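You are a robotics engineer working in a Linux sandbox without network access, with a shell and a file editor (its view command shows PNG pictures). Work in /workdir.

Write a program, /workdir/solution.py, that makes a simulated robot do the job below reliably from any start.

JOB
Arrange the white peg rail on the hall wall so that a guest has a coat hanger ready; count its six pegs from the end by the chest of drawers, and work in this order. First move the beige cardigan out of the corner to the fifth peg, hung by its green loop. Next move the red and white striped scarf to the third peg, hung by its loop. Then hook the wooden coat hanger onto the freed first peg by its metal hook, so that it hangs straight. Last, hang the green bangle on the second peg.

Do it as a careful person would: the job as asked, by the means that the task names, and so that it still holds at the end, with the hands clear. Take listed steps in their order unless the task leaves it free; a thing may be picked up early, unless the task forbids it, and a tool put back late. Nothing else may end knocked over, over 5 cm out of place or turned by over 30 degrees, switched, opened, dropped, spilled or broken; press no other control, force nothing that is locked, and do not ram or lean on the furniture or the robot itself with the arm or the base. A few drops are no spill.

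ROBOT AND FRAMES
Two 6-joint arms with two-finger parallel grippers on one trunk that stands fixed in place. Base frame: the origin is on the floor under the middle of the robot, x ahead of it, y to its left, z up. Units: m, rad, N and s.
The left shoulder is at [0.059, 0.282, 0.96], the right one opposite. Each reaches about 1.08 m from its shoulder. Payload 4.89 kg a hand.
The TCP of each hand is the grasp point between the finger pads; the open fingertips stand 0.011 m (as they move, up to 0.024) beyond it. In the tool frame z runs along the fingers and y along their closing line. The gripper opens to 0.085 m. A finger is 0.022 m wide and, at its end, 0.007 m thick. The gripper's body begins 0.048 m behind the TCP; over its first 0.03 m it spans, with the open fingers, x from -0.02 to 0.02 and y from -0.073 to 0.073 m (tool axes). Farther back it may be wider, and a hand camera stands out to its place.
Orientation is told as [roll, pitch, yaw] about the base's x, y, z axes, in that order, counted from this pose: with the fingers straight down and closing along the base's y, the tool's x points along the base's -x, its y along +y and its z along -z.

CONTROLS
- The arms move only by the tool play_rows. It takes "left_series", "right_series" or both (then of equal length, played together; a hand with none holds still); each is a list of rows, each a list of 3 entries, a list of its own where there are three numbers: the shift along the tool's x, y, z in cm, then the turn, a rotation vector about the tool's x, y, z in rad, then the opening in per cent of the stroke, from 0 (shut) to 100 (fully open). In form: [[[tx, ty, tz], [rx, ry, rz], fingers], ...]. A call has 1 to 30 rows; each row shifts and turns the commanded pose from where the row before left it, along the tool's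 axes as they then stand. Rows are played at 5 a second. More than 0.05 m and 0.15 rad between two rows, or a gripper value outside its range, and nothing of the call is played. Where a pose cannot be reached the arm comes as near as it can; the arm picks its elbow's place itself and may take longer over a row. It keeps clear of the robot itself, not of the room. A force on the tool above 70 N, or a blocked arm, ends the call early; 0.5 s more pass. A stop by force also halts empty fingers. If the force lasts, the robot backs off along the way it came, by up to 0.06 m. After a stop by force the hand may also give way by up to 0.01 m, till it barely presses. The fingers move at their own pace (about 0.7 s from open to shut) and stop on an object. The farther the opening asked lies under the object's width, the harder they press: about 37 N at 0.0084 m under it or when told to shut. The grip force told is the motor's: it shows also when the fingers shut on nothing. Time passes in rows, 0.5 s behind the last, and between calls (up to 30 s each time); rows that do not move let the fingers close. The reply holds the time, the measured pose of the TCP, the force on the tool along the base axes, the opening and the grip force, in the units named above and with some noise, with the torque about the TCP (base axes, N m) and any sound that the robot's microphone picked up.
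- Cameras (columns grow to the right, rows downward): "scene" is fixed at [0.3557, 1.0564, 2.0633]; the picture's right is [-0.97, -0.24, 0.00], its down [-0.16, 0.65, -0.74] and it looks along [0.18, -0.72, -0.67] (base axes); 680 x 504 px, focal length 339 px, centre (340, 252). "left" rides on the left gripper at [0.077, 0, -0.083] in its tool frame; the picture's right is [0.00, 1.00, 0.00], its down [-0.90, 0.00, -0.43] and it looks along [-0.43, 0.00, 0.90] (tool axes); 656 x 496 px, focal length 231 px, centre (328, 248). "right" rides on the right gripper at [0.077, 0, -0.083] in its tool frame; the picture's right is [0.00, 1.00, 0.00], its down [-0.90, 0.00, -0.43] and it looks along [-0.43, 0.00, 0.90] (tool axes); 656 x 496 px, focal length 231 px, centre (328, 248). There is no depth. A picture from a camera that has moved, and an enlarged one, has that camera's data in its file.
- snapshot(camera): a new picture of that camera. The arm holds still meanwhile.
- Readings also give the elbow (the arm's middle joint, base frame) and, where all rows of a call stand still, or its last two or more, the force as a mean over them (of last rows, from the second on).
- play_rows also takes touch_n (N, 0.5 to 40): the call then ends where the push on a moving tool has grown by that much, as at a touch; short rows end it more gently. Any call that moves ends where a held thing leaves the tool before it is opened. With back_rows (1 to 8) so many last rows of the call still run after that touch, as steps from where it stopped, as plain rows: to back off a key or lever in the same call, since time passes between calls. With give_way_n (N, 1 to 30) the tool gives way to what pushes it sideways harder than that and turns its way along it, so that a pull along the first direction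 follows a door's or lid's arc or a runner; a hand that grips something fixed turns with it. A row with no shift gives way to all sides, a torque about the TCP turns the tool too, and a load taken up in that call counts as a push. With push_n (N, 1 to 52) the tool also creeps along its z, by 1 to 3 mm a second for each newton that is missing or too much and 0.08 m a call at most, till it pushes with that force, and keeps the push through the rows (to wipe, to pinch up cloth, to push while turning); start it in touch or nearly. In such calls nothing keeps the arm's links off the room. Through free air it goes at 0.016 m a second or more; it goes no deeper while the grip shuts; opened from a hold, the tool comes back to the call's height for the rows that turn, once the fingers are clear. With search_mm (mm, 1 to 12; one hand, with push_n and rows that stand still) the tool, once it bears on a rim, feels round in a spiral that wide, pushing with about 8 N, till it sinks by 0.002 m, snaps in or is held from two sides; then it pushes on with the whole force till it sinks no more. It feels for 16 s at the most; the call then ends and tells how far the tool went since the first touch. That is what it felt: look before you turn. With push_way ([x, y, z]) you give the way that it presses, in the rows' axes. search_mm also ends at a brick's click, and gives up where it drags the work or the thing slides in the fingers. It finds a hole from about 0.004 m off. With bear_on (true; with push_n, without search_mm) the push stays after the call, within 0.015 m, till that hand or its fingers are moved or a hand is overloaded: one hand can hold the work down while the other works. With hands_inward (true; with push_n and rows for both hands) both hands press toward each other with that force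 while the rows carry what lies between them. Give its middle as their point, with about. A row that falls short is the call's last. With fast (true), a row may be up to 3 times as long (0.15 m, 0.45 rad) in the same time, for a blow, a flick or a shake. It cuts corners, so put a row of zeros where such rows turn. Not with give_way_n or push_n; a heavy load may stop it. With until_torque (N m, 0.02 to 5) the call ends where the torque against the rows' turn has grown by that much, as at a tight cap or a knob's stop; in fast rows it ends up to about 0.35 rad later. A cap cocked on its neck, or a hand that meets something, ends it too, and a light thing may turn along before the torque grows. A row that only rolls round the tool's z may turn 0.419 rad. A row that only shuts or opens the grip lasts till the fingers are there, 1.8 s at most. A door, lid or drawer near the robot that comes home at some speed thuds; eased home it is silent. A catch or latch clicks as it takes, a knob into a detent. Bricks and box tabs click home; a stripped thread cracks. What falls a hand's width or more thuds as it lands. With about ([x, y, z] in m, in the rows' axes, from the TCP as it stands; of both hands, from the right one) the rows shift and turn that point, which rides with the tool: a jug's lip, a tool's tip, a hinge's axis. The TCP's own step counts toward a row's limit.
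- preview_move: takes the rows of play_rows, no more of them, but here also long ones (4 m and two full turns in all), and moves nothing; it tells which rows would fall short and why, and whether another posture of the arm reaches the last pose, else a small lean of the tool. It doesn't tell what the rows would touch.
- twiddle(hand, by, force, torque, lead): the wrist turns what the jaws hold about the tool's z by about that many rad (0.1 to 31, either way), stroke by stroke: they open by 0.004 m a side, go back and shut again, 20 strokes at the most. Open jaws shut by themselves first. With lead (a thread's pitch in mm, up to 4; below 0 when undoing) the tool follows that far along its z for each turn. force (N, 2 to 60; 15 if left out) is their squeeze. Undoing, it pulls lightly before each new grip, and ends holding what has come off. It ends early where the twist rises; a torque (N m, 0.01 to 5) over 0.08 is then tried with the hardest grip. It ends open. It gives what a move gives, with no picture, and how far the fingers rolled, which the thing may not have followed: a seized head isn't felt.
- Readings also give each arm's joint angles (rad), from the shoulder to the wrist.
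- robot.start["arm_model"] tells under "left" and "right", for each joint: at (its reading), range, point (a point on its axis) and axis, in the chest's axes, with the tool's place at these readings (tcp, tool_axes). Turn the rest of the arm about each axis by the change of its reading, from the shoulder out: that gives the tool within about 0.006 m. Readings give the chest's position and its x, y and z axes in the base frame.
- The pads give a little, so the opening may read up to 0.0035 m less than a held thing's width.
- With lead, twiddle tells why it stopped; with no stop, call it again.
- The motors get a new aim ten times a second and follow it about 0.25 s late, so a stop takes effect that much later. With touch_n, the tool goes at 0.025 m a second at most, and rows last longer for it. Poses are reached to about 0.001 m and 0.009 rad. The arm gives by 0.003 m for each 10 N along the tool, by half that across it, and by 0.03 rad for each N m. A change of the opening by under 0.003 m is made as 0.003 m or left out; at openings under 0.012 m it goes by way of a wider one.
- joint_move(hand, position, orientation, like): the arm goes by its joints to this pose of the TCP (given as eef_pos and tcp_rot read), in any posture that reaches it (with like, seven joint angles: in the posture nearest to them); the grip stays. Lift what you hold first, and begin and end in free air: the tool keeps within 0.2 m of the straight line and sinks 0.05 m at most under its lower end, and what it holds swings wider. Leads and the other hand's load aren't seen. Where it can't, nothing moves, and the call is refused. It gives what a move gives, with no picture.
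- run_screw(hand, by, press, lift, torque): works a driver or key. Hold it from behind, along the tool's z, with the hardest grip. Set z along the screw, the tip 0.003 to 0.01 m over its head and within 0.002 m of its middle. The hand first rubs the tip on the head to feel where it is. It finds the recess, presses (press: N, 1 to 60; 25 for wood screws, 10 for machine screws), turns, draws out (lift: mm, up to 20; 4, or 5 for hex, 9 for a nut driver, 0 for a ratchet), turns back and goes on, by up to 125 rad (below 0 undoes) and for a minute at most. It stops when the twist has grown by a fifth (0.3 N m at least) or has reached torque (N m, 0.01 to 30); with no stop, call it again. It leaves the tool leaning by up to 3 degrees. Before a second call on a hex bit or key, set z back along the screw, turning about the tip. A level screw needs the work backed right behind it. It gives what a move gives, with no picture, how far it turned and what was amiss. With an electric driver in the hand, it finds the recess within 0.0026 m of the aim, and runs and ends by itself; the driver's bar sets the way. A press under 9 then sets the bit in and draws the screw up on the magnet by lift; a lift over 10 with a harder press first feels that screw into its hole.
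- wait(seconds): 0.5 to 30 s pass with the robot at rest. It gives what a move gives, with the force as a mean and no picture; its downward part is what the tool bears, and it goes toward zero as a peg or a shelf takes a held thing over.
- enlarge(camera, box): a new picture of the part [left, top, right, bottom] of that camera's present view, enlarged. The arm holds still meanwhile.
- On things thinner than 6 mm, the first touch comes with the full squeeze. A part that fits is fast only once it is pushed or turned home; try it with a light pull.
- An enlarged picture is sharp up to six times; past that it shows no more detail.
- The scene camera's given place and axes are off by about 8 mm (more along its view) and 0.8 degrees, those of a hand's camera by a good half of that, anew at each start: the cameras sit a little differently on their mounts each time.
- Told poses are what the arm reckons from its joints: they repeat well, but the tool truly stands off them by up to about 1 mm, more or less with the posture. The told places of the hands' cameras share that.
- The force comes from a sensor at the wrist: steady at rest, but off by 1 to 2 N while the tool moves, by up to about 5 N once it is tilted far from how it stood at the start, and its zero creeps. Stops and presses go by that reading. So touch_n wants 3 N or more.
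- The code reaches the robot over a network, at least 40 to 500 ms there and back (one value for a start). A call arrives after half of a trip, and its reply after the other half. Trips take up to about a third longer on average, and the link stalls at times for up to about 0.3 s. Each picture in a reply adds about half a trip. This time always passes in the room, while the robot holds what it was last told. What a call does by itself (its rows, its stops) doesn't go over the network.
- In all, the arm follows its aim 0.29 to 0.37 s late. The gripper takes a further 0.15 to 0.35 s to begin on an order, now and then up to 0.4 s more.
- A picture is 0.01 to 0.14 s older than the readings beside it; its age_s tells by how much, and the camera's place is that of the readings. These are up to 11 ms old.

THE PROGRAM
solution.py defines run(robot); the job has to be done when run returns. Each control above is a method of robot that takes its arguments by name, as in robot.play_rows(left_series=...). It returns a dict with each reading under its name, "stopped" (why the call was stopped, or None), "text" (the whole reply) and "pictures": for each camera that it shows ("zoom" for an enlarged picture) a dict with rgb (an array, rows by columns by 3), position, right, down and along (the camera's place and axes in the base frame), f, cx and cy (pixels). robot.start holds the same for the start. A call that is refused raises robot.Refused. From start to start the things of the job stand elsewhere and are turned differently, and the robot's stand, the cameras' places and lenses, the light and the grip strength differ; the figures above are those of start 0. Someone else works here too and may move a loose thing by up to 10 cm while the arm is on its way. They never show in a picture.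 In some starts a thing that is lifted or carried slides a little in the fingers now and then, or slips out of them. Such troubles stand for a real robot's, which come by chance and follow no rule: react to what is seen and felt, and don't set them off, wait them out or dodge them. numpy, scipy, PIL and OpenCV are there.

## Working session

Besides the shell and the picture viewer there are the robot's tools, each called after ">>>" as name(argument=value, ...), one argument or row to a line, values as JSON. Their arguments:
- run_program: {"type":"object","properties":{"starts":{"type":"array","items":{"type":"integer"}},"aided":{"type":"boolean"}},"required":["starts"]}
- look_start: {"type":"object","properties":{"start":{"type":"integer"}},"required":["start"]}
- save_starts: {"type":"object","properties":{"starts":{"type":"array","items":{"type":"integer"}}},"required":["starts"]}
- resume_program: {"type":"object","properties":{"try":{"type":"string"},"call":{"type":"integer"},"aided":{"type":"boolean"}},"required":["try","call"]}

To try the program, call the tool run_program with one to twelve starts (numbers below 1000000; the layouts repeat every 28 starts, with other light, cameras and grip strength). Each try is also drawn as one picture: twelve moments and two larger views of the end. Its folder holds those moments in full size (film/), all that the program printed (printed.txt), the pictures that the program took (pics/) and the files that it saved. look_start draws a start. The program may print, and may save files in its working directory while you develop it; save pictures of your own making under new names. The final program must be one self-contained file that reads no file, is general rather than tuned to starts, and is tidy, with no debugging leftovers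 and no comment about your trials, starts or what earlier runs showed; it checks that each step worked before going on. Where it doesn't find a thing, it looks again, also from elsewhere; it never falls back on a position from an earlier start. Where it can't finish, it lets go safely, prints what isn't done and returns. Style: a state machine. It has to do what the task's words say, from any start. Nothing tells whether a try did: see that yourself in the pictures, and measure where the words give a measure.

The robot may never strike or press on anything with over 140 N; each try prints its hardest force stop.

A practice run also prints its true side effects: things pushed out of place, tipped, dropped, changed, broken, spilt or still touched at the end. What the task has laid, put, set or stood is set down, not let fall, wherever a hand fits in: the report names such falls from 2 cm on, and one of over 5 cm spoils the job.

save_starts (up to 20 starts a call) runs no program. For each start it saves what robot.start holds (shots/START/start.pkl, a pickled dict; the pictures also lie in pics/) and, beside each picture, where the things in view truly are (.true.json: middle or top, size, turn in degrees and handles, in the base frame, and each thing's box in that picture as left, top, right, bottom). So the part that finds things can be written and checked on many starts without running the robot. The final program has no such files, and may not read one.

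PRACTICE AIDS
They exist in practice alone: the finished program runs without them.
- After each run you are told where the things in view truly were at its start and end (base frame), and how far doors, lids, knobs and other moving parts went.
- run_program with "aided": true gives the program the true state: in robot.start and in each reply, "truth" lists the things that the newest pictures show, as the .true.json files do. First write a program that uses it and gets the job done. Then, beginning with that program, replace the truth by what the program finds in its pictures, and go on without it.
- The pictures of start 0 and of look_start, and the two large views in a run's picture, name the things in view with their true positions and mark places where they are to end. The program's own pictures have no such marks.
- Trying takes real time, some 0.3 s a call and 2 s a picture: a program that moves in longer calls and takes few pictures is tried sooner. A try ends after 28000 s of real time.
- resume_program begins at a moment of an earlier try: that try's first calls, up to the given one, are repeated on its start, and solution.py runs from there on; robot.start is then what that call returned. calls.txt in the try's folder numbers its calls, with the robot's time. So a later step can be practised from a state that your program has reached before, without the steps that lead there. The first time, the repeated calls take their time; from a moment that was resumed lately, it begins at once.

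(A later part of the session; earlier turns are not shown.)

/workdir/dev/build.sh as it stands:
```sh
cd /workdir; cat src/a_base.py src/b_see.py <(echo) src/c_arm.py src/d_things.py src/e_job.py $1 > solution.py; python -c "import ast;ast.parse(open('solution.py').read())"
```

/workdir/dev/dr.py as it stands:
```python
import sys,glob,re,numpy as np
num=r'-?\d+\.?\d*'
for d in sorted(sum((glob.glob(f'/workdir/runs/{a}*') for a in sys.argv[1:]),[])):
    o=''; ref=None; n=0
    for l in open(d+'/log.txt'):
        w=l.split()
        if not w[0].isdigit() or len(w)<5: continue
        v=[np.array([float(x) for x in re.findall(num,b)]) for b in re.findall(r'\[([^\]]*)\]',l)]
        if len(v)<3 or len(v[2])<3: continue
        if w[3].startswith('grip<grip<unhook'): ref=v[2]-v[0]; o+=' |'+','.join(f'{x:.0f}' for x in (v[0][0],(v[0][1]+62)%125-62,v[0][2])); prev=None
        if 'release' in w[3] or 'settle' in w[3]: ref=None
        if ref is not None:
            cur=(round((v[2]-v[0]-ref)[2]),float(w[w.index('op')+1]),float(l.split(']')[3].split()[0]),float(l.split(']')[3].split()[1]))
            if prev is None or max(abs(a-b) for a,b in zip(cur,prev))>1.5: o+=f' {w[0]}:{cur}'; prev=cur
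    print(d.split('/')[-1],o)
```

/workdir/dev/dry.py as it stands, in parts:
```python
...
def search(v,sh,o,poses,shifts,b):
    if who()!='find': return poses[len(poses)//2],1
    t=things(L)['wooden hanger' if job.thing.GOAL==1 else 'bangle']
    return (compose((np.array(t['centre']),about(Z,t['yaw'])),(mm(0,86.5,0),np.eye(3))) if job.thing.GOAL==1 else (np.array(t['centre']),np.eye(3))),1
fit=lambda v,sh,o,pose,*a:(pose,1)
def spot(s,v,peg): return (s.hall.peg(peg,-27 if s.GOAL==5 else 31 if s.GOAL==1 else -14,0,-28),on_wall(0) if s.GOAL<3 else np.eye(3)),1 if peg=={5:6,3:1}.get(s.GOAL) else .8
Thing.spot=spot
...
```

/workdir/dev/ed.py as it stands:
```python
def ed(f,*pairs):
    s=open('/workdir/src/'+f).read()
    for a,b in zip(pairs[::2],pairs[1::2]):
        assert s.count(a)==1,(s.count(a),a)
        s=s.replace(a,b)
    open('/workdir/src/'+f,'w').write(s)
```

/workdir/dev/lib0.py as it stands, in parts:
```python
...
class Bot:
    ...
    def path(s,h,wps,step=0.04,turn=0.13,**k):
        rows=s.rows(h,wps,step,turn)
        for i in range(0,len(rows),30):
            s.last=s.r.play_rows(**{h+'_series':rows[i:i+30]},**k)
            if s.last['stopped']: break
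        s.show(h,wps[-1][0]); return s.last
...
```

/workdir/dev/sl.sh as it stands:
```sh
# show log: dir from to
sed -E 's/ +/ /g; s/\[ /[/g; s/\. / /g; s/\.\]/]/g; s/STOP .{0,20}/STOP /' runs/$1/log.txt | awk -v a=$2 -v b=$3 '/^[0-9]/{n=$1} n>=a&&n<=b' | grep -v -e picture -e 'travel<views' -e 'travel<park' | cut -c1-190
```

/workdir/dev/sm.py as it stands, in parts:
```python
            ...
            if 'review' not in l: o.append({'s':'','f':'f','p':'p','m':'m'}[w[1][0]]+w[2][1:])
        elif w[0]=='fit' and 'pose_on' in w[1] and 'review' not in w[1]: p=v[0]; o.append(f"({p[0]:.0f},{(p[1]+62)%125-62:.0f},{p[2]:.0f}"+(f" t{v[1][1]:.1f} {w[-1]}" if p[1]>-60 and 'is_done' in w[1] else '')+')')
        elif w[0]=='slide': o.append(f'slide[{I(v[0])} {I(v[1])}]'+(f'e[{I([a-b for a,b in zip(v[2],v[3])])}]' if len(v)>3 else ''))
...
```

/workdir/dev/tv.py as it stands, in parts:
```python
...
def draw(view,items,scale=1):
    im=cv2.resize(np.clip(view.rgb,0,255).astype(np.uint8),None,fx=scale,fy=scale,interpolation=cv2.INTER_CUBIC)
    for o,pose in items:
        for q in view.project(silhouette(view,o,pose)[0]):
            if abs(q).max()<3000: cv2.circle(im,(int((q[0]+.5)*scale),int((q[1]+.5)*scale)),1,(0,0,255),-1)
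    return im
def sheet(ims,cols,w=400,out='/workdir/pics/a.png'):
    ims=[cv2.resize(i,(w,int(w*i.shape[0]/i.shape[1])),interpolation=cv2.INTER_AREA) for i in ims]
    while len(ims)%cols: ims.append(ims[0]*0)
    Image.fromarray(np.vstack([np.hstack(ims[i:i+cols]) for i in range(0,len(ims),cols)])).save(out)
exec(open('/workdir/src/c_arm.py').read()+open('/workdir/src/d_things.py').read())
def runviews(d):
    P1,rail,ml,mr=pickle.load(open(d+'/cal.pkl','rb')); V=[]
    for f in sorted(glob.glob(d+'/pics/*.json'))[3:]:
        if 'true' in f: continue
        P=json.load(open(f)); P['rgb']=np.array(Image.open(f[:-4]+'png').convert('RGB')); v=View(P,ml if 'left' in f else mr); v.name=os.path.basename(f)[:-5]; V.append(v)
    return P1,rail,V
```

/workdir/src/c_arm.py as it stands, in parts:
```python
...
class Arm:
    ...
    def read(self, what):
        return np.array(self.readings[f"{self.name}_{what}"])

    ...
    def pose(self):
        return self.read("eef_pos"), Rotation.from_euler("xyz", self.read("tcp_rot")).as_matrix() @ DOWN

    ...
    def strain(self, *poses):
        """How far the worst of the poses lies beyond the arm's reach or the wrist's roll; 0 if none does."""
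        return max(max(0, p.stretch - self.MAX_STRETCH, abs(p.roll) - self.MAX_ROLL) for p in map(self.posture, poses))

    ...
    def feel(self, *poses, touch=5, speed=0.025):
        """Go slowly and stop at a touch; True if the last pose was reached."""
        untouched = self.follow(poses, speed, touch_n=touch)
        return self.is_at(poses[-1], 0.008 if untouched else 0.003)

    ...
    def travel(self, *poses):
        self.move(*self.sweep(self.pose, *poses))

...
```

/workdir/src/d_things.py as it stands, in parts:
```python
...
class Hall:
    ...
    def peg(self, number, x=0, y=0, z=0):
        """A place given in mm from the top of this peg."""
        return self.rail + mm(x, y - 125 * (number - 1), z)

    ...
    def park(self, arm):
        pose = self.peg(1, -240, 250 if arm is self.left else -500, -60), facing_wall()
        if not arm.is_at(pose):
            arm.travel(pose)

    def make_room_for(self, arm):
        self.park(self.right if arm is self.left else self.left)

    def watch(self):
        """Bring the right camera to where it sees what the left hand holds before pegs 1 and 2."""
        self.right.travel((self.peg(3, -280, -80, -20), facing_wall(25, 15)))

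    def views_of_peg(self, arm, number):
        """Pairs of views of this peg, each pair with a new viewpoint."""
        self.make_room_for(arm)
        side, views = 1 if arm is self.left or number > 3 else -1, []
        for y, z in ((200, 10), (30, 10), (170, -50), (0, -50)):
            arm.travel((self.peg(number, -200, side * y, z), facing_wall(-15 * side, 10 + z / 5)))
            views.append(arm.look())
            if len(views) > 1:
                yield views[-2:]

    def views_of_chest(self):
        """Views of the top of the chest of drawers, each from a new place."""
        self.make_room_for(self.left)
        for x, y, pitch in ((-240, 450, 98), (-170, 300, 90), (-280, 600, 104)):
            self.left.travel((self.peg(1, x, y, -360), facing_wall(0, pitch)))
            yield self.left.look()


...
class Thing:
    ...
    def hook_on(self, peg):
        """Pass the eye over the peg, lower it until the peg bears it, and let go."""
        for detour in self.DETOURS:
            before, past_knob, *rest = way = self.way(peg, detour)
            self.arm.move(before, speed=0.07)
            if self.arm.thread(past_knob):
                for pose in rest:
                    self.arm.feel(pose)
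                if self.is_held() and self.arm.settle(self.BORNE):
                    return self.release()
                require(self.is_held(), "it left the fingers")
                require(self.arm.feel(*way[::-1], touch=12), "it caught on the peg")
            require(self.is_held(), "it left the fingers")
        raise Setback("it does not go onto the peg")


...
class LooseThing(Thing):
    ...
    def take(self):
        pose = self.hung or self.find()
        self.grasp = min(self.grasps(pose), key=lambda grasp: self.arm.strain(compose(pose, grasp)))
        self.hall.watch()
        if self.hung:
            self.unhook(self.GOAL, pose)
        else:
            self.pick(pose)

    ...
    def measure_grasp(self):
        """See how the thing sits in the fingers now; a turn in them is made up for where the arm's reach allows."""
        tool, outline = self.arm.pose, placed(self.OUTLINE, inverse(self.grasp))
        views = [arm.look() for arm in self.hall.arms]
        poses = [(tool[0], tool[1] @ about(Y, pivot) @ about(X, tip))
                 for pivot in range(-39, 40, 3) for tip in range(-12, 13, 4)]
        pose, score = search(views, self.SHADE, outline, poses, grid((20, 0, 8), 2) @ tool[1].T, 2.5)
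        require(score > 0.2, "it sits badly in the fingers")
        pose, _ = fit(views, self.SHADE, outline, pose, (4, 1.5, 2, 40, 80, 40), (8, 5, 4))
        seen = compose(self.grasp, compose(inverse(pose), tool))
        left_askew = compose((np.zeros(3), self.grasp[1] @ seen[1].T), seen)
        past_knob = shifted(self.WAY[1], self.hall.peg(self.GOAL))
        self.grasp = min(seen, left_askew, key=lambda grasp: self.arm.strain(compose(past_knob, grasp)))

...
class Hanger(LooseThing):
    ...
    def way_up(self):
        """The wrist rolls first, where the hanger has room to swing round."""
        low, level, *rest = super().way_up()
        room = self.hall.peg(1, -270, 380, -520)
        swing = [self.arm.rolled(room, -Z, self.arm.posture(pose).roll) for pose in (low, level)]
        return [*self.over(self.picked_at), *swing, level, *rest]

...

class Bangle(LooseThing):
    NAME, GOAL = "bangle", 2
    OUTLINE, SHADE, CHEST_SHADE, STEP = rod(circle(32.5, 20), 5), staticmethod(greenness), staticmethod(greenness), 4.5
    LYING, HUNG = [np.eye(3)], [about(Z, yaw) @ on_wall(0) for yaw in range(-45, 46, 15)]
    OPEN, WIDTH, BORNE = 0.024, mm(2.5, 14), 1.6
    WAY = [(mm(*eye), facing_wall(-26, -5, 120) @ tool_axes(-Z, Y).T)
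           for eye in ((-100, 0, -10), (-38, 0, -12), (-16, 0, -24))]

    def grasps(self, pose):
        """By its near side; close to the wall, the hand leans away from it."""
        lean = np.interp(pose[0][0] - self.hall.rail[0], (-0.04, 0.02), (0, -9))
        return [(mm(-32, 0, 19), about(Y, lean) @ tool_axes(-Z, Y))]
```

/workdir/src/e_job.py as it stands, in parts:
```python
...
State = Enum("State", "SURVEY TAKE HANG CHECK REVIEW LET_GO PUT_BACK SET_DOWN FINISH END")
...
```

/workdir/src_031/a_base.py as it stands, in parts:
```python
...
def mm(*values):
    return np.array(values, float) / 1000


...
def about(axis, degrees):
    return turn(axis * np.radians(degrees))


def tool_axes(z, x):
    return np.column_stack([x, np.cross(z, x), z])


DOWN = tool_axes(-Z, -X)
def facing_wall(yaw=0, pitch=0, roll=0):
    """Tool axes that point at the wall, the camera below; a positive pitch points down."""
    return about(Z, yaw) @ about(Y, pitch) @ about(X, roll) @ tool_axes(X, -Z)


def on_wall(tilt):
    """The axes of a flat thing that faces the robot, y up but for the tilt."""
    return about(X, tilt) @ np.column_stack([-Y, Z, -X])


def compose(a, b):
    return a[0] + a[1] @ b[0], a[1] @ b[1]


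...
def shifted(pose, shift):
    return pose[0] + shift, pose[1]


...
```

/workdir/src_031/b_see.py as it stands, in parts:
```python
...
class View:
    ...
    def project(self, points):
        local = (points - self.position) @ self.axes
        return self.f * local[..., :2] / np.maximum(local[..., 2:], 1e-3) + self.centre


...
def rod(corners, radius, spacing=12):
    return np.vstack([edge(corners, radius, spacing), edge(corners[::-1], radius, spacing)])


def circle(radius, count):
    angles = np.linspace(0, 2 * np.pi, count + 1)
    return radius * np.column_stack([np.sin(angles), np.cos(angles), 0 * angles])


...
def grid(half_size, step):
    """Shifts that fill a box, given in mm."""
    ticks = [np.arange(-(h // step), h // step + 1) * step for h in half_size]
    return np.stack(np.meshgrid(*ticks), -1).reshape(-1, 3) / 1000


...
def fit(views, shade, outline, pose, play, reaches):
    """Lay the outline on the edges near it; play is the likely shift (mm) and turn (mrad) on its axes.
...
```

```bash
cd /workdir && cat > dev/t10.py <<'E'
exec(open('/workdir/dev/tv.py').read())
import re
D=[]
for d in sorted(glob.glob('/workdir/runs/03[23]*')):
    P1,rail,V=runviews(d); P=P1+mm(0,-125,0)
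    l=[l for l in open(d+'/log.txt') if 'feel<withdraw<release' in l][-1].split('true')[1]; t=[float(x) for x in re.findall(r'-?\d+\.?\d*',l)]
    vs=V[-8:-6]; D.append((d[-11:],P,rail,vs,np.array([t[0],t[1]+125,t[2],t[3]%180-90])))
ims=[]
def test(O,step,play,show=False):
    E=[]
    for n,P,rail,vs,t in D:
        p,s=search(vs,greenness,O,[(rail+mm(-3,-125,-27),about(Z,y)@on_wall(0)) for y in np.arange(-45,46,step)],grid((42,10,8),2),1.2)
        q,sh=fit(vs,greenness,O,p,(4,4,4,40,play,40),(4,3))
        E.append(np.r_[np.r_[(q[0]-P)*1000,np.degrees(np.arcsin(q[1][0,0]))]-t,s*10])
        if show and len(ims)<8:
            for v in vs:
                c=(v.project(q[0])*5).astype(int); ims.append(draw(v,[(O,q)],5)[c[1]-220:c[1]+220,c[0]-220:c[0]+220])
    E=np.array(E); print(E.mean(0),E.std(0),abs(E).max(0)); return E
print(np.c_[test(Bangle.OUTLINE,15,40,True),[d[4][3] for d in D]].T)
sheet(ims,4,280)
for R,r in((32.5,5),(32,5),(31.5,5.5),(32.5,4.5),(31.5,4.5)): print(R,r,end=' '); test(rod(circle(R,20),r),5,40)
E
python dev/t10.py
```

```text
[-4.2  3.4 -0.1 -2.4  8. ] [ 4.8  3.1  0.6 12.6  0.3] [ 8.2  6.6  1.6 30.6  8.5]
[[  4.   -7.9  -7.2  -4.4   1.6  -7.6  -7.1   3.3  -8.1  -8.2   3.9  -7.3  -7.2  -7.2]
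 [ -2.    6.6   6.1   2.4   0.1   2.4   5.   -1.2   5.1   6.6  -1.    5.9   5.6   5.5]
 [  0.3  -0.3  -0.5   0.4   0.5  -0.5  -1.6   0.8  -0.9  -0.2   0.5  -0.4  -0.2  -0. ]
 [ 30.6 -18.3 -11.2  -5.5  -3.2   1.6  -6.9  21.8  -4.9  -8.   -1.5  -8.4  -9.1 -10.4]
 [  7.8   7.7   7.9   7.7   8.2   7.4   8.3   8.1   8.5   8.    8.    7.8   8.    8.1]
 [-28.  -15.  -22.   -9.    8.  -28.  -25.  -12.  -26.  -25.    6.  -23.  -23.  -21. ]]
32.5 5 [-3.9  2.6 -0.1  0.3  8. ] [ 4.8  2.6  0.7 11.1  0.3] [ 8.2  6.1  1.5 30.6  8.5]
32 5 [-3.7  2.3  0.   0.7  7.7] [ 5.   2.5  0.9 11.   0.3] [10.2  7.   1.8 29.3  8.1]
31.5 5.5 [-1.6  1.4  0.7  0.6  7.1] [3.1 1.4 0.3 9.9 0.4] [ 6.   2.9  1.4 27.4  7.8]
32.5 4.5 [-4.4  3.  -0.3 -0.1  8.3] [ 4.9  2.7  0.6 11.2  0.2] [ 8.3  5.9  1.3 30.6  8.7]
31.5 4.5 [-3.   2.1  0.2  0.8  7.4] [4.5 2.2 0.7 9.9 0.5] [11.1  6.   1.3 27.8  8.1]
```

View /workdir/pics/a.png

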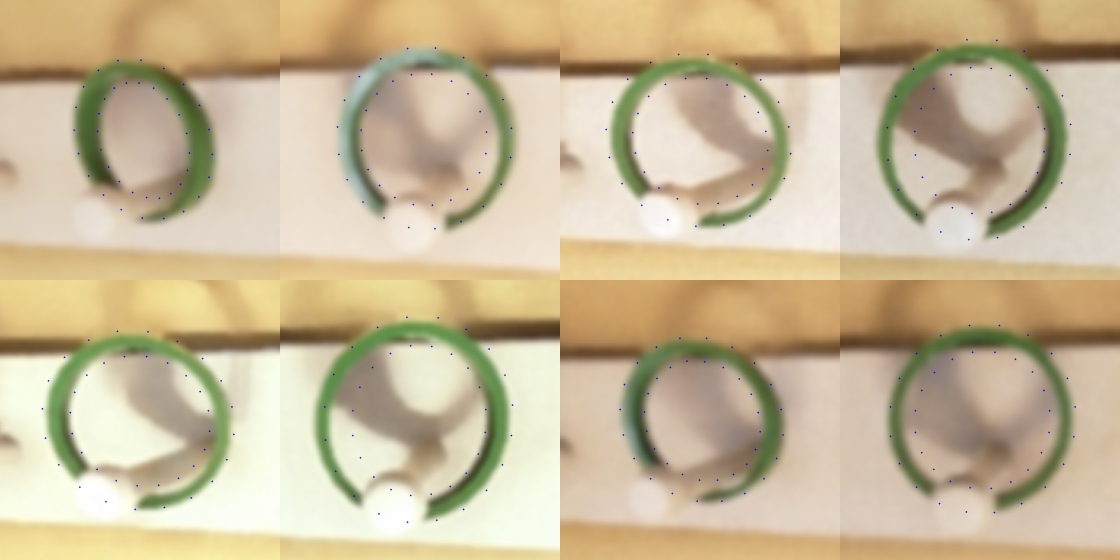

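```bash
cd /workdir && python - <<'E'
s=open('dev/t10.py').read()
s=s[:s.index('print(np.c_[test')]+'''
for R,r in((34,4),(34.5,3.5),(34.5,4),(35,3.5),(34.5,3),(35,3)): print(R,r,end=' '); E=test(rod(circle(R,20),r),7.5,40)
E=test(rod(circle(34.5,20),3.5),7.5,40); print((E[:,:4]+[d[4] for d in D]).T)
'''
exec(s)
E
```

```text
34 4 [-1.9  1.3  0.7  3.1  8.8] [ 2.8  1.5  0.3 11.6  0.3] [ 4.4  3.2  1.2 35.2  9.2]
34.5 3.5 [-1.2  0.9  1.   4.1  8.8] [ 2.5  1.4  0.3 11.9  0.3] [ 3.5  2.7  1.5 36.4  9.2]
34.5 4 [-1.2  0.9  1.1  4.1  8.8] [ 2.5  1.4  0.3 11.9  0.3] [ 3.5  2.7  1.5 36.5  9.3]
35 3.5 [-1.2  0.9  1.1  4.2  8.8] [ 2.7  1.5  0.4 12.6  0.3] [ 3.9  2.9  1.8 38.2  9.2]
34.5 3 [-1.3  0.9  1.   4.   8.8] [ 2.5  1.3  0.3 12.   0.3] [ 3.4  2.7  1.5 36.5  9.2]
35 3 [-1.4  1.1  1.1  4.1  8.8] [ 2.4  1.3  0.4 12.5  0.3] [ 3.9  2.9  1.9 38.1  9.2]
[-1.2  0.9  1.   4.1  8.8] [ 2.5  1.4  0.3 11.9  0.3] [ 3.5  2.7  1.5 36.4  9.2]
[[ -2.3 -14.9 -15.6  -4.7  13.  -11.3 -13.4   8.8 -15.1 -13.5   6.2 -16.6 -16.7 -17.2]
 [ -3.8   3.    3.4   0.1  -2.    1.5   2.1  -2.7   2.4   3.2  -2.7   2.    2.1   3.2]
 [-30.8 -29.7 -30.1 -32.  -32.7 -30.3 -30.6 -31.6 -29.9 -29.5 -32.  -30.4 -30.  -29.9]
 [  8.4 -24.7 -23.5  -7.5  12.  -29.1 -26.7  15.1 -26.9 -26.1  10.7 -20.8 -23.5 -23.4]]
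```

```bash
cd /workdir && python - <<'E'
import sys; sys.path.insert(0,'dev')
from ed import ed
s=open('src/d_things.py').read()
s=s[:s.index('class Bangle')]+'''class Bangle(LooseThing):
    """It goes on askew, which favours the arm's reach, and is turned square well behind the knob."""

    NAME, GOAL = "bangle", 2
    OUTLINE, SHADE, CHEST_SHADE, STEP = rod(circle(34.5, 20), 4), staticmethod(greenness), staticmethod(greenness), 4.5
    LYING, HUNG = [about(Z, -90)], [about(Z, yaw) @ on_wall(0) for yaw in range(-48, 49, 8)]
    OPEN, WIDTH, BORNE = 0.024, mm(2.5, 14), 1.6

    @property
    def WAY(self):
        return [(mm(*eye), about(Z, -yaw * self.arm.side) @ about(Y, -5) @ on_wall(0)) for *eye, yaw in (
            (-100, 0, -10, 26), (-38, 0, -12, 26), (-18, 0, -24, 26), (11, 0, -28, 6))]

    def take(self):
        """Off its peg, it is taken squarely, by the nearer arm."""
        self.arm = self.hall.left
        if self.hung:
            self.hung = self.hung[0], on_wall(0)
            self.arm = min(self.hall.arms, key=lambda arm: np.linalg.norm(self.hung[0] - arm.base))
        super().take()

    def grasps(self, pose):
        """By its near or lower side; where it lies close to the wall, the hand leans away from that."""
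        if self.hung:
            return [(mm(0, -34.5, 12), DOWN)]
        lean = np.interp(pose[0][0] - self.hall.rail[0], (-0.04, 0.02), (0, 9))
        return [(mm(0, -34.5, 19), about(X, lean) @ DOWN)]

    def is_done(self):
        """It has to hang on the inner half of the peg."""
        return super().is_done() and self.hung[0][0] > self.hall.rail[0] + 0.003
'''
open('src/d_things.py','w').write(s)
ed('d_things.py','''    def make_room_for(self, arm):
        self.park(self.right if arm is self.left else self.left)

    def watch(self):
        """Bring the right camera to where it sees what the left hand holds before pegs 1 and 2."""
        self.right.travel((self.peg(3, -280, -80, -20), facing_wall(25, 15)))
''','''    def other(self, arm):
        return self.right if arm is self.left else self.left

    def watch(self, arm):
        """Bring the other hand's camera to where it sees what this hand holds before pegs 1 and 2."""
        self.other(arm).travel((self.peg(2, -280, -205 * arm.side, -20), facing_wall(25 * arm.side, 15)))
''','self.make_room_for(arm)','self.park(self.other(arm))','self.make_room_for(self.left)','self.park(self.right)','self.hall.watch()','self.hall.watch(self.arm)',
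'''                for pose in rest:
                    self.arm.feel(pose)
''','''                for pose in rest:
                    if self.arm.strain(pose) < 0.015:
                        self.arm.feel(pose)
''',
'''        past_knob = shifted(self.WAY[1], self.hall.peg(self.GOAL))
        self.grasp = min(seen, left_askew, key=lambda grasp: self.arm.strain(compose(past_knob, grasp)))''',
'''        on_peg = shifted(self.WAY[2], self.hall.peg(self.GOAL))
        self.grasp = min(seen, left_askew, key=lambda grasp: self.arm.strain(compose(on_peg, grasp)))''',
'room = self.hall.peg(1, -270, 380, -520)','room = self.hall.peg(1, -265, 380, -520)')
s=open('dev/dry.py').read(); s=s.replace("31 if s.GOAL==1 else -14","31 if s.GOAL==1 else 12 if s.GOAL==2 and job.visits[State.TAKE,s]>1 else -14"); open('dev/dry.py','w').write(s)
s=open('dev/sm.py').read(); s=s.replace("if p[1]>-60 and 'is_done' in w[1] else ''","if p[1]>-60 and 'is_done' in w[1] else f' y{v[1][2]+90:.0f}' if p[1]>-190 and 'is_done' in w[1] else ''"); open('dev/sm.py','w').write(s)
E
python dev/dry.py | grep -E 'bangle|Not' | head -24; bash dev/build.sh dev/log.py
python - <<'E'
exec(open('/workdir/dev/tv.py').read())
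print(about(Y,-9)@tool_axes(-Z,Y)*10, '\n',about(Z,-90)@about(X,9)@DOWN*10)
E
```

```text
bangle left views_of_chest (53, 5) (261, 5) (751, 18) (51, 25) (9, 27)
bangle right watch (49, 0) (197, 0) (623, 18) (13, 26) (4, 27)
bangle left pick (80, 5) (296, 3) (735, 18) (49, 11) (6, 3)
bangle left grip (59, 3) (336, 3) (818, 14) (94, 23) (0, 27)
bangle left hang (36, 5) (242, 3) (768, 14) (90, 27) (6, 26)
bangle left hook_on (65, 0) (428, 5) (818, 14) (94, 23) (0, 27)
bangle left withdraw (59, 0) (457, 5) (813, 14) (95, 21) (0, 27)
bangle right park (49, 0) (197, 0) (606, 14) (11, 26) (4, 27)
bangle left views_of_peg (61, 0) (273, 5) (783, 14) (89, 23) (4, 26)
bangle left watch (69, 4) (245, 0) (713, 14) (6, 27) (4, 27)
bangle right unhook (53, 0) (214, 0) (787, 14) (92, 14) (0, 27)
bangle right grip (61, 0) (570, 0) (790, 14) (90, 27) (0, 27)
bangle right hook_on (71, 0) (456, 0) (790, 14) (92, 14) (0, 27)
bangle right withdraw (66, 0) (487, 0) (786, 14) (89, 14) (0, 27)
bangle left park (70, 0) (217, 0) (630, 14) (5, 27) (3, 27)
bangle right views_of_peg (67, 14) (287, 0) (714, 14) (83, 14) (3, 27)
bangle left unhook (52, 3) (389, 5) (783, 20) (90, 25) (0, 25)
[[ 0.   9.9  1.6]
 [10.   0.   0. ]
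 [ 0.   1.6 -9.9]] 
 [[-0.   9.9  1.6]
 [10.   0.   0. ]
 [ 0.   1.6 -9.9]]
```

```bash
cd /workdir && sed -i "s/else (np.array(t\['centre'\]),np.eye(3))),1/else (np.array(t['centre']),poses[0][1])),1/" dev/dry.py && python dev/dry.py | grep -E 'bangle left (pick|hang)'
```

```text
bangle left pick (80, 5) (257, 3) (741, 18) (128, 11) (4, 13)
bangle left hang (36, 5) (232, 3) (768, 14) (126, 11) (8, 22)
```

>>> run_program(
  starts=[70,60,77,78,79,80,81,83],
  aided=true,
)

```text
start 70: the program ran to its end; ended at 425 s after 182 calls; force stops 0; side effects: none; picture: runs/039_start70/film.png
truly, at the start (base frame, m): cardigan middle [0.851, -0.61, 1.118], turned 86.0 degrees; fifth peg rail hook top [0.896, -0.457, 1.563], turned -90.0 degrees; scarf middle [0.883, 0.032, 1.116], turned -90.0 degrees; third peg rail hook top [0.896, -0.207, 1.563], turned -90.0 degrees; wooden hanger middle [0.583, 0.406, 0.807], turned 94.0 degrees; left peg rail hook top [0.896, 0.043, 1.563], turned -90.0 degrees; bangle middle [0.785, 0.499, 0.806], turned 46.0 degrees; second peg rail hook top [0.896, -0.082, 1.563], turned -90.0 degrees
truly, at the end (base frame, m): cardigan middle [0.853, -0.485, 1.115], turned 87.0 degrees; fifth peg rail hook top [0.896, -0.457, 1.563], turned -90.0 degrees; scarf middle [0.89, -0.217, 1.114], turned -93.0 degrees; third peg rail hook top [0.896, -0.207, 1.563], turned -90.0 degrees; wooden hanger middle [0.924, 0.041, 1.447], turned -92.0 degrees; left peg rail hook top [0.896, 0.043, 1.563], turned -90.0 degrees; bangle middle [0.909, -0.082, 1.528], turned 85.0 degrees; second peg rail hook top [0.896, -0.082, 1.563], turned -90.0 degrees
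HANG bangle: the left arm did not get through: stopped in row 7 (left hand): the held thing left the tool; the commanded pose is now the measured one

start 60: the program ran to its end; ended at 302 s after 142 calls; force stops 0; side effects: none; picture: runs/039_start60/film.png
truly, at the start (base frame, m): cardigan middle [0.801, -0.56, 1.118], turned 86.0 degrees; fifth peg rail hook top [0.846, -0.408, 1.563], turned -90.0 degrees; scarf middle [0.833, 0.082, 1.116], turned -90.0 degrees; third peg rail hook top [0.846, -0.158, 1.563], turned -90.0 degrees; wooden hanger middle [0.516, 0.597, 0.807], turned 100.0 degrees; left peg rail hook top [0.846, 0.092, 1.563], turned -90.0 degrees; bangle middle [0.634, 0.29, 0.806], turned 79.0 degrees; second peg rail hook top [0.846, -0.033, 1.563], turned -90.0 degrees
truly, at the end (base frame, m): cardigan middle [0.802, -0.432, 1.114], turned 86.0 degrees; fifth peg rail hook top [0.846, -0.408, 1.563], turned -90.0 degrees; scarf middle [0.831, -0.166, 1.116], turned -91.0 degrees; third peg rail hook top [0.846, -0.158, 1.563], turned -90.0 degrees; wooden hanger middle [0.87, 0.09, 1.446], turned -91.0 degrees; left peg rail hook top [0.846, 0.092, 1.563], turned -90.0 degrees; bangle middle [0.859, -0.031, 1.529], turned 74.0 degrees; second peg rail hook top [0.846, -0.033, 1.563], turned -90.0 degrees
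truly, parts that move: hall chest top right drawer slides from 0 (shut) to 320 (open) mm: 0 at the start, 0 to 0 on the way, 0 at the end; hall chest middle right drawer slides from 0 (shut) to 320 (open) mm: 0 at the start, 0 to 0 on the way, 0 at the end

start 77: the program ran to its end; ended at 309 s after 136 calls; force stops 0; side effects: none; picture: runs/039_start77/film.png
truly, at the start (base frame, m): cardigan middle [0.751, -0.51, 1.118], turned 86.0 degrees; fifth peg rail hook top [0.796, -0.357, 1.563], turned -90.0 degrees; scarf middle [0.783, 0.132, 1.116], turned -90.0 degrees; third peg rail hook top [0.796, -0.107, 1.563], turned -90.0 degrees; wooden hanger middle [0.455, 0.568, 0.807], turned -94.0 degrees; left peg rail hook top [0.796, 0.143, 1.563], turned -90.0 degrees; bangle middle [0.797, 0.534, 0.806], turned 100.0 degrees; second peg rail hook top [0.796, 0.018, 1.563], turned -90.0 degrees
truly, at the end (base frame, m): cardigan middle [0.753, -0.386, 1.115], turned 86.0 degrees; fifth peg rail hook top [0.796, -0.357, 1.563], turned -90.0 degrees; scarf middle [0.781, -0.107, 1.117], turned -89.0 degrees; third peg rail hook top [0.796, -0.107, 1.563], turned -90.0 degrees; wooden hanger middle [0.816, 0.141, 1.447], turned -90.0 degrees; left peg rail hook top [0.796, 0.143, 1.563], turned -90.0 degrees; bangle middle [0.805, 0.018, 1.529], turned 88.0 degrees; second peg rail hook top [0.796, 0.018, 1.563], turned -90.0 degrees
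truly, parts that move: hall chest top right drawer slides from 0 (shut) to 320 (open) mm: 0 at the start, 0 to 0 on the way, 0 at the end; hall chest middle right drawer slides from 0 (shut) to 320 (open) mm: 0 at the start, 0 to 0 on the way, 0 at the end; erase key slides from 0 (shut) to 4 (open) mm: -0 at the start, -0 to -0 on the way, -0 at the end; play key slides from 0 (shut) to 4 (open) mm: -0 at the start, -0 to -0 on the way, -0 at the end; speaker key slides from 0 (shut) to 4 (open) mm: -0 at the start, -0 to -0 on the way, -0 at the end

start 78: the program ran to its end; ended at 337 s after 135 calls; force stops 0; side effects: none; picture: runs/039_start78/film.png
truly, at the start (base frame, m): cardigan middle [0.751, -0.51, 1.118], turned 86.0 degrees; fifth peg rail hook top [0.796, -0.357, 1.563], turned -90.0 degrees; scarf middle [0.783, 0.132, 1.116], turned -90.0 degrees; third peg rail hook top [0.796, -0.107, 1.563], turned -90.0 degrees; wooden hanger middle [0.489, 0.52, 0.807], turned 90.0 degrees; left peg rail hook top [0.796, 0.143, 1.563], turned -90.0 degrees; bangle middle [0.773, 0.306, 0.806], turned -104.0 degrees; second peg rail hook top [0.796, 0.018, 1.563], turned -90.0 degrees
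truly, at the end (base frame, m): cardigan middle [0.755, -0.384, 1.116], turned 89.0 degrees; fifth peg rail hook top [0.796, -0.357, 1.563], turned -90.0 degrees; scarf middle [0.761, -0.12, 1.121], turned -84.0 degrees; third peg rail hook top [0.796, -0.107, 1.563], turned -90.0 degrees; wooden hanger middle [0.825, 0.14, 1.446], turned -91.0 degrees; left peg rail hook top [0.796, 0.143, 1.563], turned -90.0 degrees; bangle middle [0.822, 0.017, 1.527], turned -89.0 degrees; second peg rail hook top [0.796, 0.018, 1.563], turned -90.0 degrees

start 79: the program ran to its end; ended at 445 s after 205 calls; force stops 0; side effects: none; picture: runs/039_start79/film.png
truly, at the start (base frame, m): cardigan middle [0.751, -0.51, 1.118], turned 86.0 degrees; fifth peg rail hook top [0.796, -0.357, 1.563], turned -90.0 degrees; scarf middle [0.783, 0.132, 1.116], turned -90.0 degrees; third peg rail hook top [0.796, -0.107, 1.563], turned -90.0 degrees; wooden hanger middle [0.514, 0.53, 0.807], turned 91.0 degrees; left peg rail hook top [0.796, 0.143, 1.563], turned -90.0 degrees; bangle middle [0.792, 0.556, 0.806], turned 90.0 degrees; second peg rail hook top [0.796, 0.018, 1.563], turned -90.0 degrees
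truly, at the end (base frame, m): cardigan middle [0.751, -0.382, 1.112], turned 85.0 degrees; fifth peg rail hook top [0.796, -0.357, 1.563], turned -90.0 degrees; scarf middle [0.779, -0.115, 1.116], turned -89.0 degrees; third peg rail hook top [0.796, -0.107, 1.563], turned -90.0 degrees; wooden hanger middle [0.822, 0.14, 1.446], turned -90.0 degrees; left peg rail hook top [0.796, 0.143, 1.563], turned -90.0 degrees; bangle middle [0.815, 0.017, 1.528], turned 10.0 degrees; second peg rail hook top [0.796, 0.018, 1.563], turned -90.0 degrees
truly, parts that move: hall chest top right drawer slides from 0 (shut) to 320 (open) mm: 0 at the start, 0 to 0 on the way, 0 at the end; hall chest middle right drawer slides from 0 (shut) to 320 (open) mm: 0 at the start, 0 to 0 on the way, 0 at the end; speaker key slides from 0 (shut) to 4 (open) mm: -0 at the start, -0 to -0 on the way, -0 at the end
HANG coat hanger: the left arm did not get through: stopped in row 6 (left hand): the held thing left the tool; the commanded pose is now the measured one
HANG bangle: the left arm did not get through: stopped in row 8 (left hand): the held thing left the tool; the commanded pose is now the measured one
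HANG bangle: the left arm did not get through: stopped in row 9 (left hand): the held thing left the tool; the commanded pose is now the measured one

start 80: the program ran to its end; ended at 308 s after 140 calls; force stops 0; side effects: none; picture: runs/039_start80/film.png
truly, at the start (base frame, m): cardigan middle [0.751, -0.51, 1.118], turned 86.0 degrees; fifth peg rail hook top [0.796, -0.357, 1.563], turned -90.0 degrees; scarf middle [0.783, 0.132, 1.116], turned -90.0 degrees; third peg rail hook top [0.796, -0.107, 1.563], turned -90.0 degrees; wooden hanger middle [0.562, 0.635, 0.807], turned 169.0 degrees; left peg rail hook top [0.796, 0.143, 1.563], turned -90.0 degrees; bangle middle [0.558, 0.37, 0.806], turned -118.0 degrees; second peg rail hook top [0.796, 0.018, 1.563], turned -90.0 degrees
truly, at the end (base frame, m): cardigan middle [0.752, -0.381, 1.114], turned 86.0 degrees; fifth peg rail hook top [0.796, -0.357, 1.563], turned -90.0 degrees; scarf middle [0.78, -0.108, 1.117], turned -89.0 degrees; third peg rail hook top [0.796, -0.107, 1.563], turned -90.0 degrees; wooden hanger middle [0.822, 0.142, 1.446], turned -90.0 degrees; left peg rail hook top [0.796, 0.143, 1.563], turned -90.0 degrees; bangle middle [0.805, 0.018, 1.529], turned -97.0 degrees; second peg rail hook top [0.796, 0.018, 1.563], turned -90.0 degrees
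truly, parts that move: speaker key slides from 0 (shut) to 4 (open) mm: -0 at the start, -0 to -0 on the way, -0 at the end; play key slides from 0 (shut) to 4 (open) mm: -0 at the start, -0 to -0 on the way, -0 at the end; erase key slides from 0 (shut) to 4 (open) mm: -0 at the start, -0 to -0 on the way, -0 at the end

start 81: the program ran to its end; ended at 343 s after 140 calls; force stops 0; side effects: none; picture: runs/039_start81/film.png
truly, at the start (base frame, m): cardigan middle [0.701, -0.46, 1.118], turned 86.0 degrees; fifth peg rail hook top [0.746, -0.307, 1.563], turned -90.0 degrees; scarf middle [0.733, 0.182, 1.116], turned -90.0 degrees; third peg rail hook top [0.746, -0.057, 1.563], turned -90.0 degrees; wooden hanger middle [0.413, 0.612, 0.807], turned 91.0 degrees; left peg rail hook top [0.746, 0.193, 1.563], turned -90.0 degrees; bangle middle [0.697, 0.428, 0.806], turned 86.0 degrees; second peg rail hook top [0.746, 0.068, 1.563], turned -90.0 degrees
truly, at the end (base frame, m): cardigan middle [0.703, -0.333, 1.113], turned 87.0 degrees; fifth peg rail hook top [0.746, -0.307, 1.563], turned -90.0 degrees; scarf middle [0.729, -0.066, 1.116], turned -89.0 degrees; third peg rail hook top [0.746, -0.057, 1.563], turned -90.0 degrees; wooden hanger middle [0.769, 0.192, 1.446], turned -90.0 degrees; left peg rail hook top [0.746, 0.193, 1.563], turned -90.0 degrees; bangle middle [0.765, 0.068, 1.528], turned 86.0 degrees; second peg rail hook top [0.746, 0.068, 1.563], turned -90.0 degrees

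start 83: the program ran to its end; ended at 330 s after 138 calls; force stops 0; side effects: none; picture: runs/039_start83/film.png
truly, at the start (base frame, m): cardigan middle [0.751, -0.56, 1.118], turned 86.0 degrees; fifth peg rail hook top [0.796, -0.408, 1.563], turned -90.0 degrees; scarf middle [0.783, 0.082, 1.116], turned -90.0 degrees; third peg rail hook top [0.796, -0.158, 1.563], turned -90.0 degrees; wooden hanger middle [0.523, 0.698, 0.807], turned 113.0 degrees; left peg rail hook top [0.796, 0.092, 1.563], turned -90.0 degrees; bangle middle [0.628, 0.318, 0.806], turned 65.0 degrees; second peg rail hook top [0.796, -0.033, 1.563], turned -90.0 degrees
truly, at the end (base frame, m): cardigan middle [0.752, -0.431, 1.114], turned 86.0 degrees; fifth peg rail hook top [0.796, -0.408, 1.563], turned -90.0 degrees; scarf middle [0.775, -0.163, 1.116], turned -90.0 degrees; third peg rail hook top [0.796, -0.158, 1.563], turned -90.0 degrees; wooden hanger middle [0.82, 0.09, 1.446], turned -90.0 degrees; left peg rail hook top [0.796, 0.092, 1.563], turned -90.0 degrees; bangle middle [0.807, -0.032, 1.528], turned 83.0 degrees; second peg rail hook top [0.796, -0.033, 1.563], turned -90.0 degrees
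truly, parts that move: play key slides from 0 (shut) to 4 (open) mm: -0 at the start, -0 to -0 on the way, -0 at the end; erase key slides from 0 (shut) to 4 (open) mm: -0 at the start, -0 to -0 on the way, -0 at the end; speaker key slides from 0 (shut) to 4 (open) mm: -0 at the start, -0 to -0 on the way, -0 at the end; phone nine key slides from 0 (shut) to 4 (open) mm: -0 at the start, -0 to -0 on the way, -0 at the end; phone pound key slides from 0 (shut) to 4 (open) mm: -0 at the start, -0 to -0 on the way, -0 at the end; phone six key slides from 0 (shut) to 4 (open) mm: -0 at the start, -0 to -0 on the way, -0 at the end; phone three key slides from 0 (shut) to 4 (open) mm: -0 at the start, -0 to -0 on the way, -0 at the end; phone eight key slides from 0 (shut) to 4 (open) mm: -0 at the start, -0 to -0 on the way, -0 at the end
```

```bash
cd /workdir && python dev/sm.py 039; python dev/dr.py 039_start78 039_start70; bash dev/sl.sh 039_start78 38 58 | cut -c1-150; python - <<'E'
exec(open('/workdir/dev/tv.py').read())
ims=[]
for s in (78,70,81):
    P1,rail,V=runviews(f'/workdir/runs/039_start{s}')
    for v,n in ((V[-6],5),(V[-4],3),(V[-3],3),(V[-2],1)):
        c=(v.project(P1+mm(0,-125*(n-1),-45))*4).astype(int); ims.append(np.ascontiguousarray(draw(v,[],4)[c[1]-280:c[1]+280,c[0]-280:c[0]+280][::-1,::-1]))
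sheet(ims,4,280)
E
```

```text
039_start60 R-2,-1,2 .84 (-27,-1,-27) G64.0 S10/6N .77 (-15,1,-32) .98 (-16,-2,-28) G58.0 S9/4N .98 (-16,0,-28) f.95 p.65 G37.2 m.38 slide[2,-2,0 -0,-2,1]e[3,0,1] S9/4N .60 (31,2,-28 t-2.1 h250) f.98 p.92 G7.6 m.57 slide[-2,1,-6 5,7,-0]e[-3,2,2] S2/4N .89 (10,2,-32 y-16) .74 (-12,-0,-33) .99 (-17,-1,-28) .59 (32,1,-28 t-2.1 -91.1])
039_start70 R-1,-1,-1 .84 (-27,-0,-28) G64.0 STOP@22:feel<hook_on<hang S9/7N .75 (-16,1,-34) .98 (-14,0,-29) G57.9 S7/4N .98 (-19,0,-28) f.88 p.61 G37.8 m.36 slide[1,-2,2 -1,-1,1]e[3,-0,1] S8/4N .71 (35,5,-28 t-3.4 h260) f.97 p.93 G9.6 STOP@107:move<travel<hang .21 .19 .19 f.95 p.93 G9.3 m.60 slide[-0,-0,-2 2,1,-0]e[-1,0,1] STOP@135:feel<hook_on<hang S1/3N .85 (-4,2,-32 y-13) G9.6 m.67 slide[0,-0,2 2,-14,1]e[1,-2,1] STOP@158:feel<hook_on<hang S1/3N .85 (10,1,-34 y2) .73 (-16,2,-34) .98 (-6,2,-31) .68 (36,3,-28 t-3.2 -91.6])
039_start77 R-2,-1,-0 .81 (-27,-1,-28) G64.0 STOP@22:feel<hook_on<hang S9/5N .73 (-16,-0,-33) .98 (-16,-0,-28) G58.7 S4/4N .95 (-17,2,-28) f.83 p.44 G37.2 m.52 slide[-1,0,3 1,-5,-2]e[4,3,2] S8/5N .84 (22,-1,-29 t0.5 h237) f.98 p.95 G9.2 m.71 slide[-2,-0,0 -4,2,-3]e[-0,-0,1] STOP@110:feel<hook_on<hang S3/2N .89 (6,0,-33 y-0) .72 (-16,0,-33) .94 (-17,2,-28) .85 (23,-2,-29 t0.7 -90.2])
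039_start78 R-1,0,-0 .69 (-25,1,-28) G66.4 S7/4N .69 (-16,4,-32) .97 (-12,-1,-27) G58.0 STOP@48:feel<hook_on<hang S1/6N .93 (-32,2,-23) f.87 p.59 G37.2 m.48 slide[-2,-2,0 -1,-1,-0]e[2,2,2] S9/3N .80 (36,2,-29 t-2.0 h250) f.97 p.93 G6.4 m.61 slide[-1,1,-6 1,-0,0]e[-4,1,2] S2/3N .87 (27,-2,-34 y1) .66 (-15,4,-32) .93 (-32,2,-22) .79 (37,3,-29 t-2.1 -90.5])
039_start79 R-0,-1,1 .68 (-26,-1,-28) G64.0 S9/6N .66 (-11,1,-36) .98 (-13,-2,-27) G58.5 S5/4N .97 (-16,1,-27) f.93 p.63 G37.2 STOP@71:move<travel<hang .05 .03 .07 f.89 p.63 G37.7 m.41 slide[2,-1,-6 -2,-3,-0]e[1,-2,1] S7/5N .75 (32,-1,-28 t-2.3 h253) f.98 p.95 G9.1 STOP@127:move<travel<hang .24 .23 .22 f.98 p.97 G6.8 STOP@149:move<travel<hang .24 .23 .21 f.52 f.97 p.98 G7.5 m.56 slide[-1,1,-6 0,6,0]e[-3,2,0] S1/3N .87 (20,-3,-34 y0) .61 (-10,1,-35) .97 (-17,2,-27) .78 (32,-0,-28 t-2.5 -89.7])
039_start80 R-1,0,1 .83 (-28,-0,-27) G64.0 S10/6N .77 (-15,1,-33) .97 (-14,0,-27) G58.0 S4/6N .96 (-16,3,-27) f.91 p.53 G37.2 m.49 slide[-1,0,5 -0,0,-0]e[4,1,1] S10/6N .81 (28,1,-28 t-0.5 h238) f.98 p.91 G5.6 m.63 slide[1,-2,-2 2,2,-1]e[-0,0,0] S4/4N .91 (6,1,-33 y0) .74 (-14,1,-33) .95 (-16,3,-27) .80 (28,-0,-28 t-0.3 -88.7])
039_start81 R-1,0,1 .66 (-27,1,-27) G64.1 S11/6N .69 (-14,2,-33) .97 (-14,-0,-27) G58.5 S5/3N .96 (-16,2,-27) f.82 p.59 G37.2 m.56 slide[4,-0,2 3,-9,-1]e[2,-0,2] S8/4N .74 (23,1,-28 t-0.9 h241) f.76 p.93 G9.2 m.66 slide[-0,-1,-4 3,2,-1]e[-1,2,-0] S5/3N .88 (18,0,-34 y-5) .65 (-13,2,-34) .96 (-17,2,-27) .72 (24,1,-28 t-0.9 -89.5])
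039_start83 R-2,1,1 .85 (-27,-1,-27) G64.1 S10/5N .77 (-16,2,-33) .97 (-15,0,-27) G59.2 S7/5N .97 (-17,5,-27) f.90 p.61 G37.1 m.43 slide[-0,-1,5 -1,0,0]e[5,1,1] S8/3N .82 (25,2,-27 t-1.7 h249) f.97 p.92 G4.9 m.66 slide[-0,-1,1 0,1,-1]e[0,0,2] STOP@113:feel<hook_on<hang S0/4N .90 (9,2,-32 y1) .77 (-16,2,-33) .97 (-17,5,-27) .82 (27,3,-28 t-1.9 -89.1])
039_start70  |-30,-1,-31 16:(0, 64.0, 86.0, 93.0) |-28,-12,-30 44:(0, 57.9, -90.0, 104.0) |-17,2,-65 149:(0, 9.6, 74.0, 88.0) 151:(1, 9.6, 108.0, 93.0) 156:(2, 9.6, 125.0, 96.0) 159:(2, 9.6, 105.0, 96.0)
039_start78  |-28,1,-30 16:(0, 66.4, 89.0, 93.0) |-26,13,-29 42:(0, 58.0, -90.0, 104.0) 44:(-2, 57.2, -90.0, 105.0) 46:(-9, 53.6, -83.0, 107.0)
 search spot<pose_on<take 0.97 [-11.6 -1.7 -29.2] [0 0 0] 
 fit pose_on<take<take 0.98 [-12.4 -0.8 -27.1] [0.9 -0.2 -0.7] | true [-13 -10.5 -447 ] -90.0 103 h906
40 92s l move<travel<unhook [-90 42.2 -36.1] F [4.7 -2.9 1.8] op 85.2 | true [-13 -10.5 -447 ] -90.0 103 h906 
41 96s l feel<unhook<take [-25.8 12.4 -29.3] F [4.3 -2.6 1.8] op 85.2 | true [-13 -10.5 -447 ] -90.0 103 h906 
42 98s l grip<grip<unhook [-26 13.4 -29 ] F [4.2 -1.7 2.7] op 58.0 | true [-8 -3.5 -448 ] -90.0 104 h905 
43 100s l feel<unhook<take [-26.7 11.3 -22.7] F [4.7 -2.7 -0.2] op 57.2 | true [-8 -0.5 -443 ] -90.0 105 h903 
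44 102s l feel<thread<unhook [-46.7 16.4 -11.5] F [4.9 -2.3 -0.1] op 57.2 | true [-29 3.5 -432 ] -90.0 105 h903 
45 105s l feel<thread<unhook [-97.7 16.5 -11.1] F [4.6 -2.6 0.5] op 57.2 | true [-82 4.5 -431 ] -90.0 105 h904 
46 110s l move<hook_on<hang [-98.7 -234 -10.4] F [4.6 -2.5 0 ] op 53.6 | true [-77 -237.5 -438 ] -83.0 107 h901 
47 113s l feel<thread<hook_on [-47.5 -233.7 -11.8] F [2.7 -3.7 1.7] op 53.6 | true [-25 -235.5 -440 ] -83.0 107 h901 
48 114s l feel<hook_on<hang [-45.9 -233.8 -11.7] F [4.8 -3.3 3.2] op 53.6 | true [-21 -236.5 -440 ] -83.0 108 h901 STOP ft hand): the force on the too
49 116s l force<settle<hook_on [-46.3 -233.9 -11.8] F [7.7 -4.1 5.3] op 53.6 | true [-25 -236.5 -439 ] -83.0 108 h901 
50 118s l force<settle [-46.3 -233.9 -11.8] F [6.8 -3.9 6.5] op 53.6 | true [-24 -237.5 -439 ] -83.0 108 h901 
51 120s l force<settle [-47.1 -234.2 -12 ] F [5.8 -4.5 7.6] op 53.6 | true [-25 -237.5 -440 ] -83.0 108 h900 
52 122s l force<settle [-48.2 -234.1 -12.4] F [5.5 -5.1 11.5] op 53.6 | true [-25 -237.5 -440 ] -83.0 108 h900 
53 125s l grip<release<hook_on [-48.3 -234.2 -12.4] F [5 -2.7 1.7] op 85.2 | true [-34 -259.5 -442 ] -84.0 105 h905 
54 130s l feel<withdraw<release [-145.9 -187.2 -28.3] F [5 -2.9 1.6] op 85.2 | true [-35 -262.5 -442 ] -84.0 104 h906 
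 search spot<pose_on<is_done 0.93 [-31.6 -249.7 -23.2] [0 0 0] 
 fit pose_on<is_done<is_done 0.90 [-32.3 -247.5 -22.7] [1.2 -0.1 4.2] | true [-35 -262.5 -442 ] -84.0 104 h906
```

View /workdir/pics/a.png

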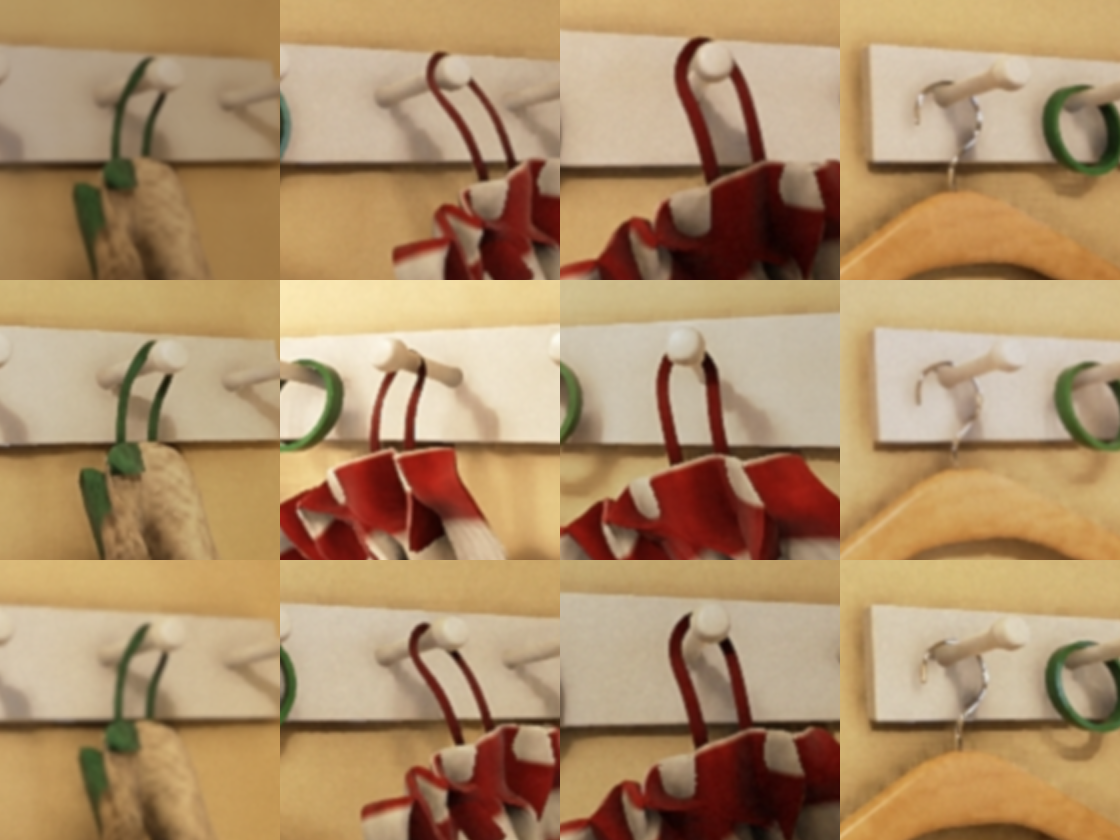

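```bash
cd /workdir && for d in runs/039* runs/033*; do grep -E '^(21|22) ' $d/log.txt | sed -E 's/ +/ /g' | cut -d'[' -f2 | cut -d']' -f1 | tr '\n' '|'; done; cat > /tmp/x.py <<'E'

def run(robot):
    r=robot.snapshot(camera='left'); print([t for t in r['truth'] if t['name']=='scarf'])
E
bash dev/build.sh /tmp/x.py
```

```text
 -34.5 -505.9 -15.7| -20.9 -500.7 -22.1| -32.6 -503.8 -17.5| -20.6 -501. -24.4| -34.6 -504.5 -17.6| -21.4 -500.7 -23.6| -32.9 -503.2 -17.6| -18.6 -499.6 -24.1| -32.3 -505.5 -16.8| -19.3 -501.3 -22.9| -33.6 -502.9 -17.1| -20.3 -500.3 -22.5| -33.6 -503.2 -16.9| -21. -500.2 -21.7| -34.5 -502.3 -17.1| -21.1 -499.8 -22.1| -32.5 -504.3 -18.6| -19.9 -500.2 -24.5| -32.5 -502.7 -18.1| -19.7 -499.1 -23.9| -33.5 -504.2 -18. | -21.6 -500.9 -22.6| -31.9 -502.9 -17.8| -20.5 -500.1 -22.3| -31.9 -503.1 -17.9| -21.2 -499.5 -23.4| -33.3 -503.6 -19.3| -21. -500.5 -23.6| -31.4 -503.1 -18.3| -23.1 -501.2 -21.2| -33.5 -504.8 -19.5| -19.8 -501.2 -23.5|
```

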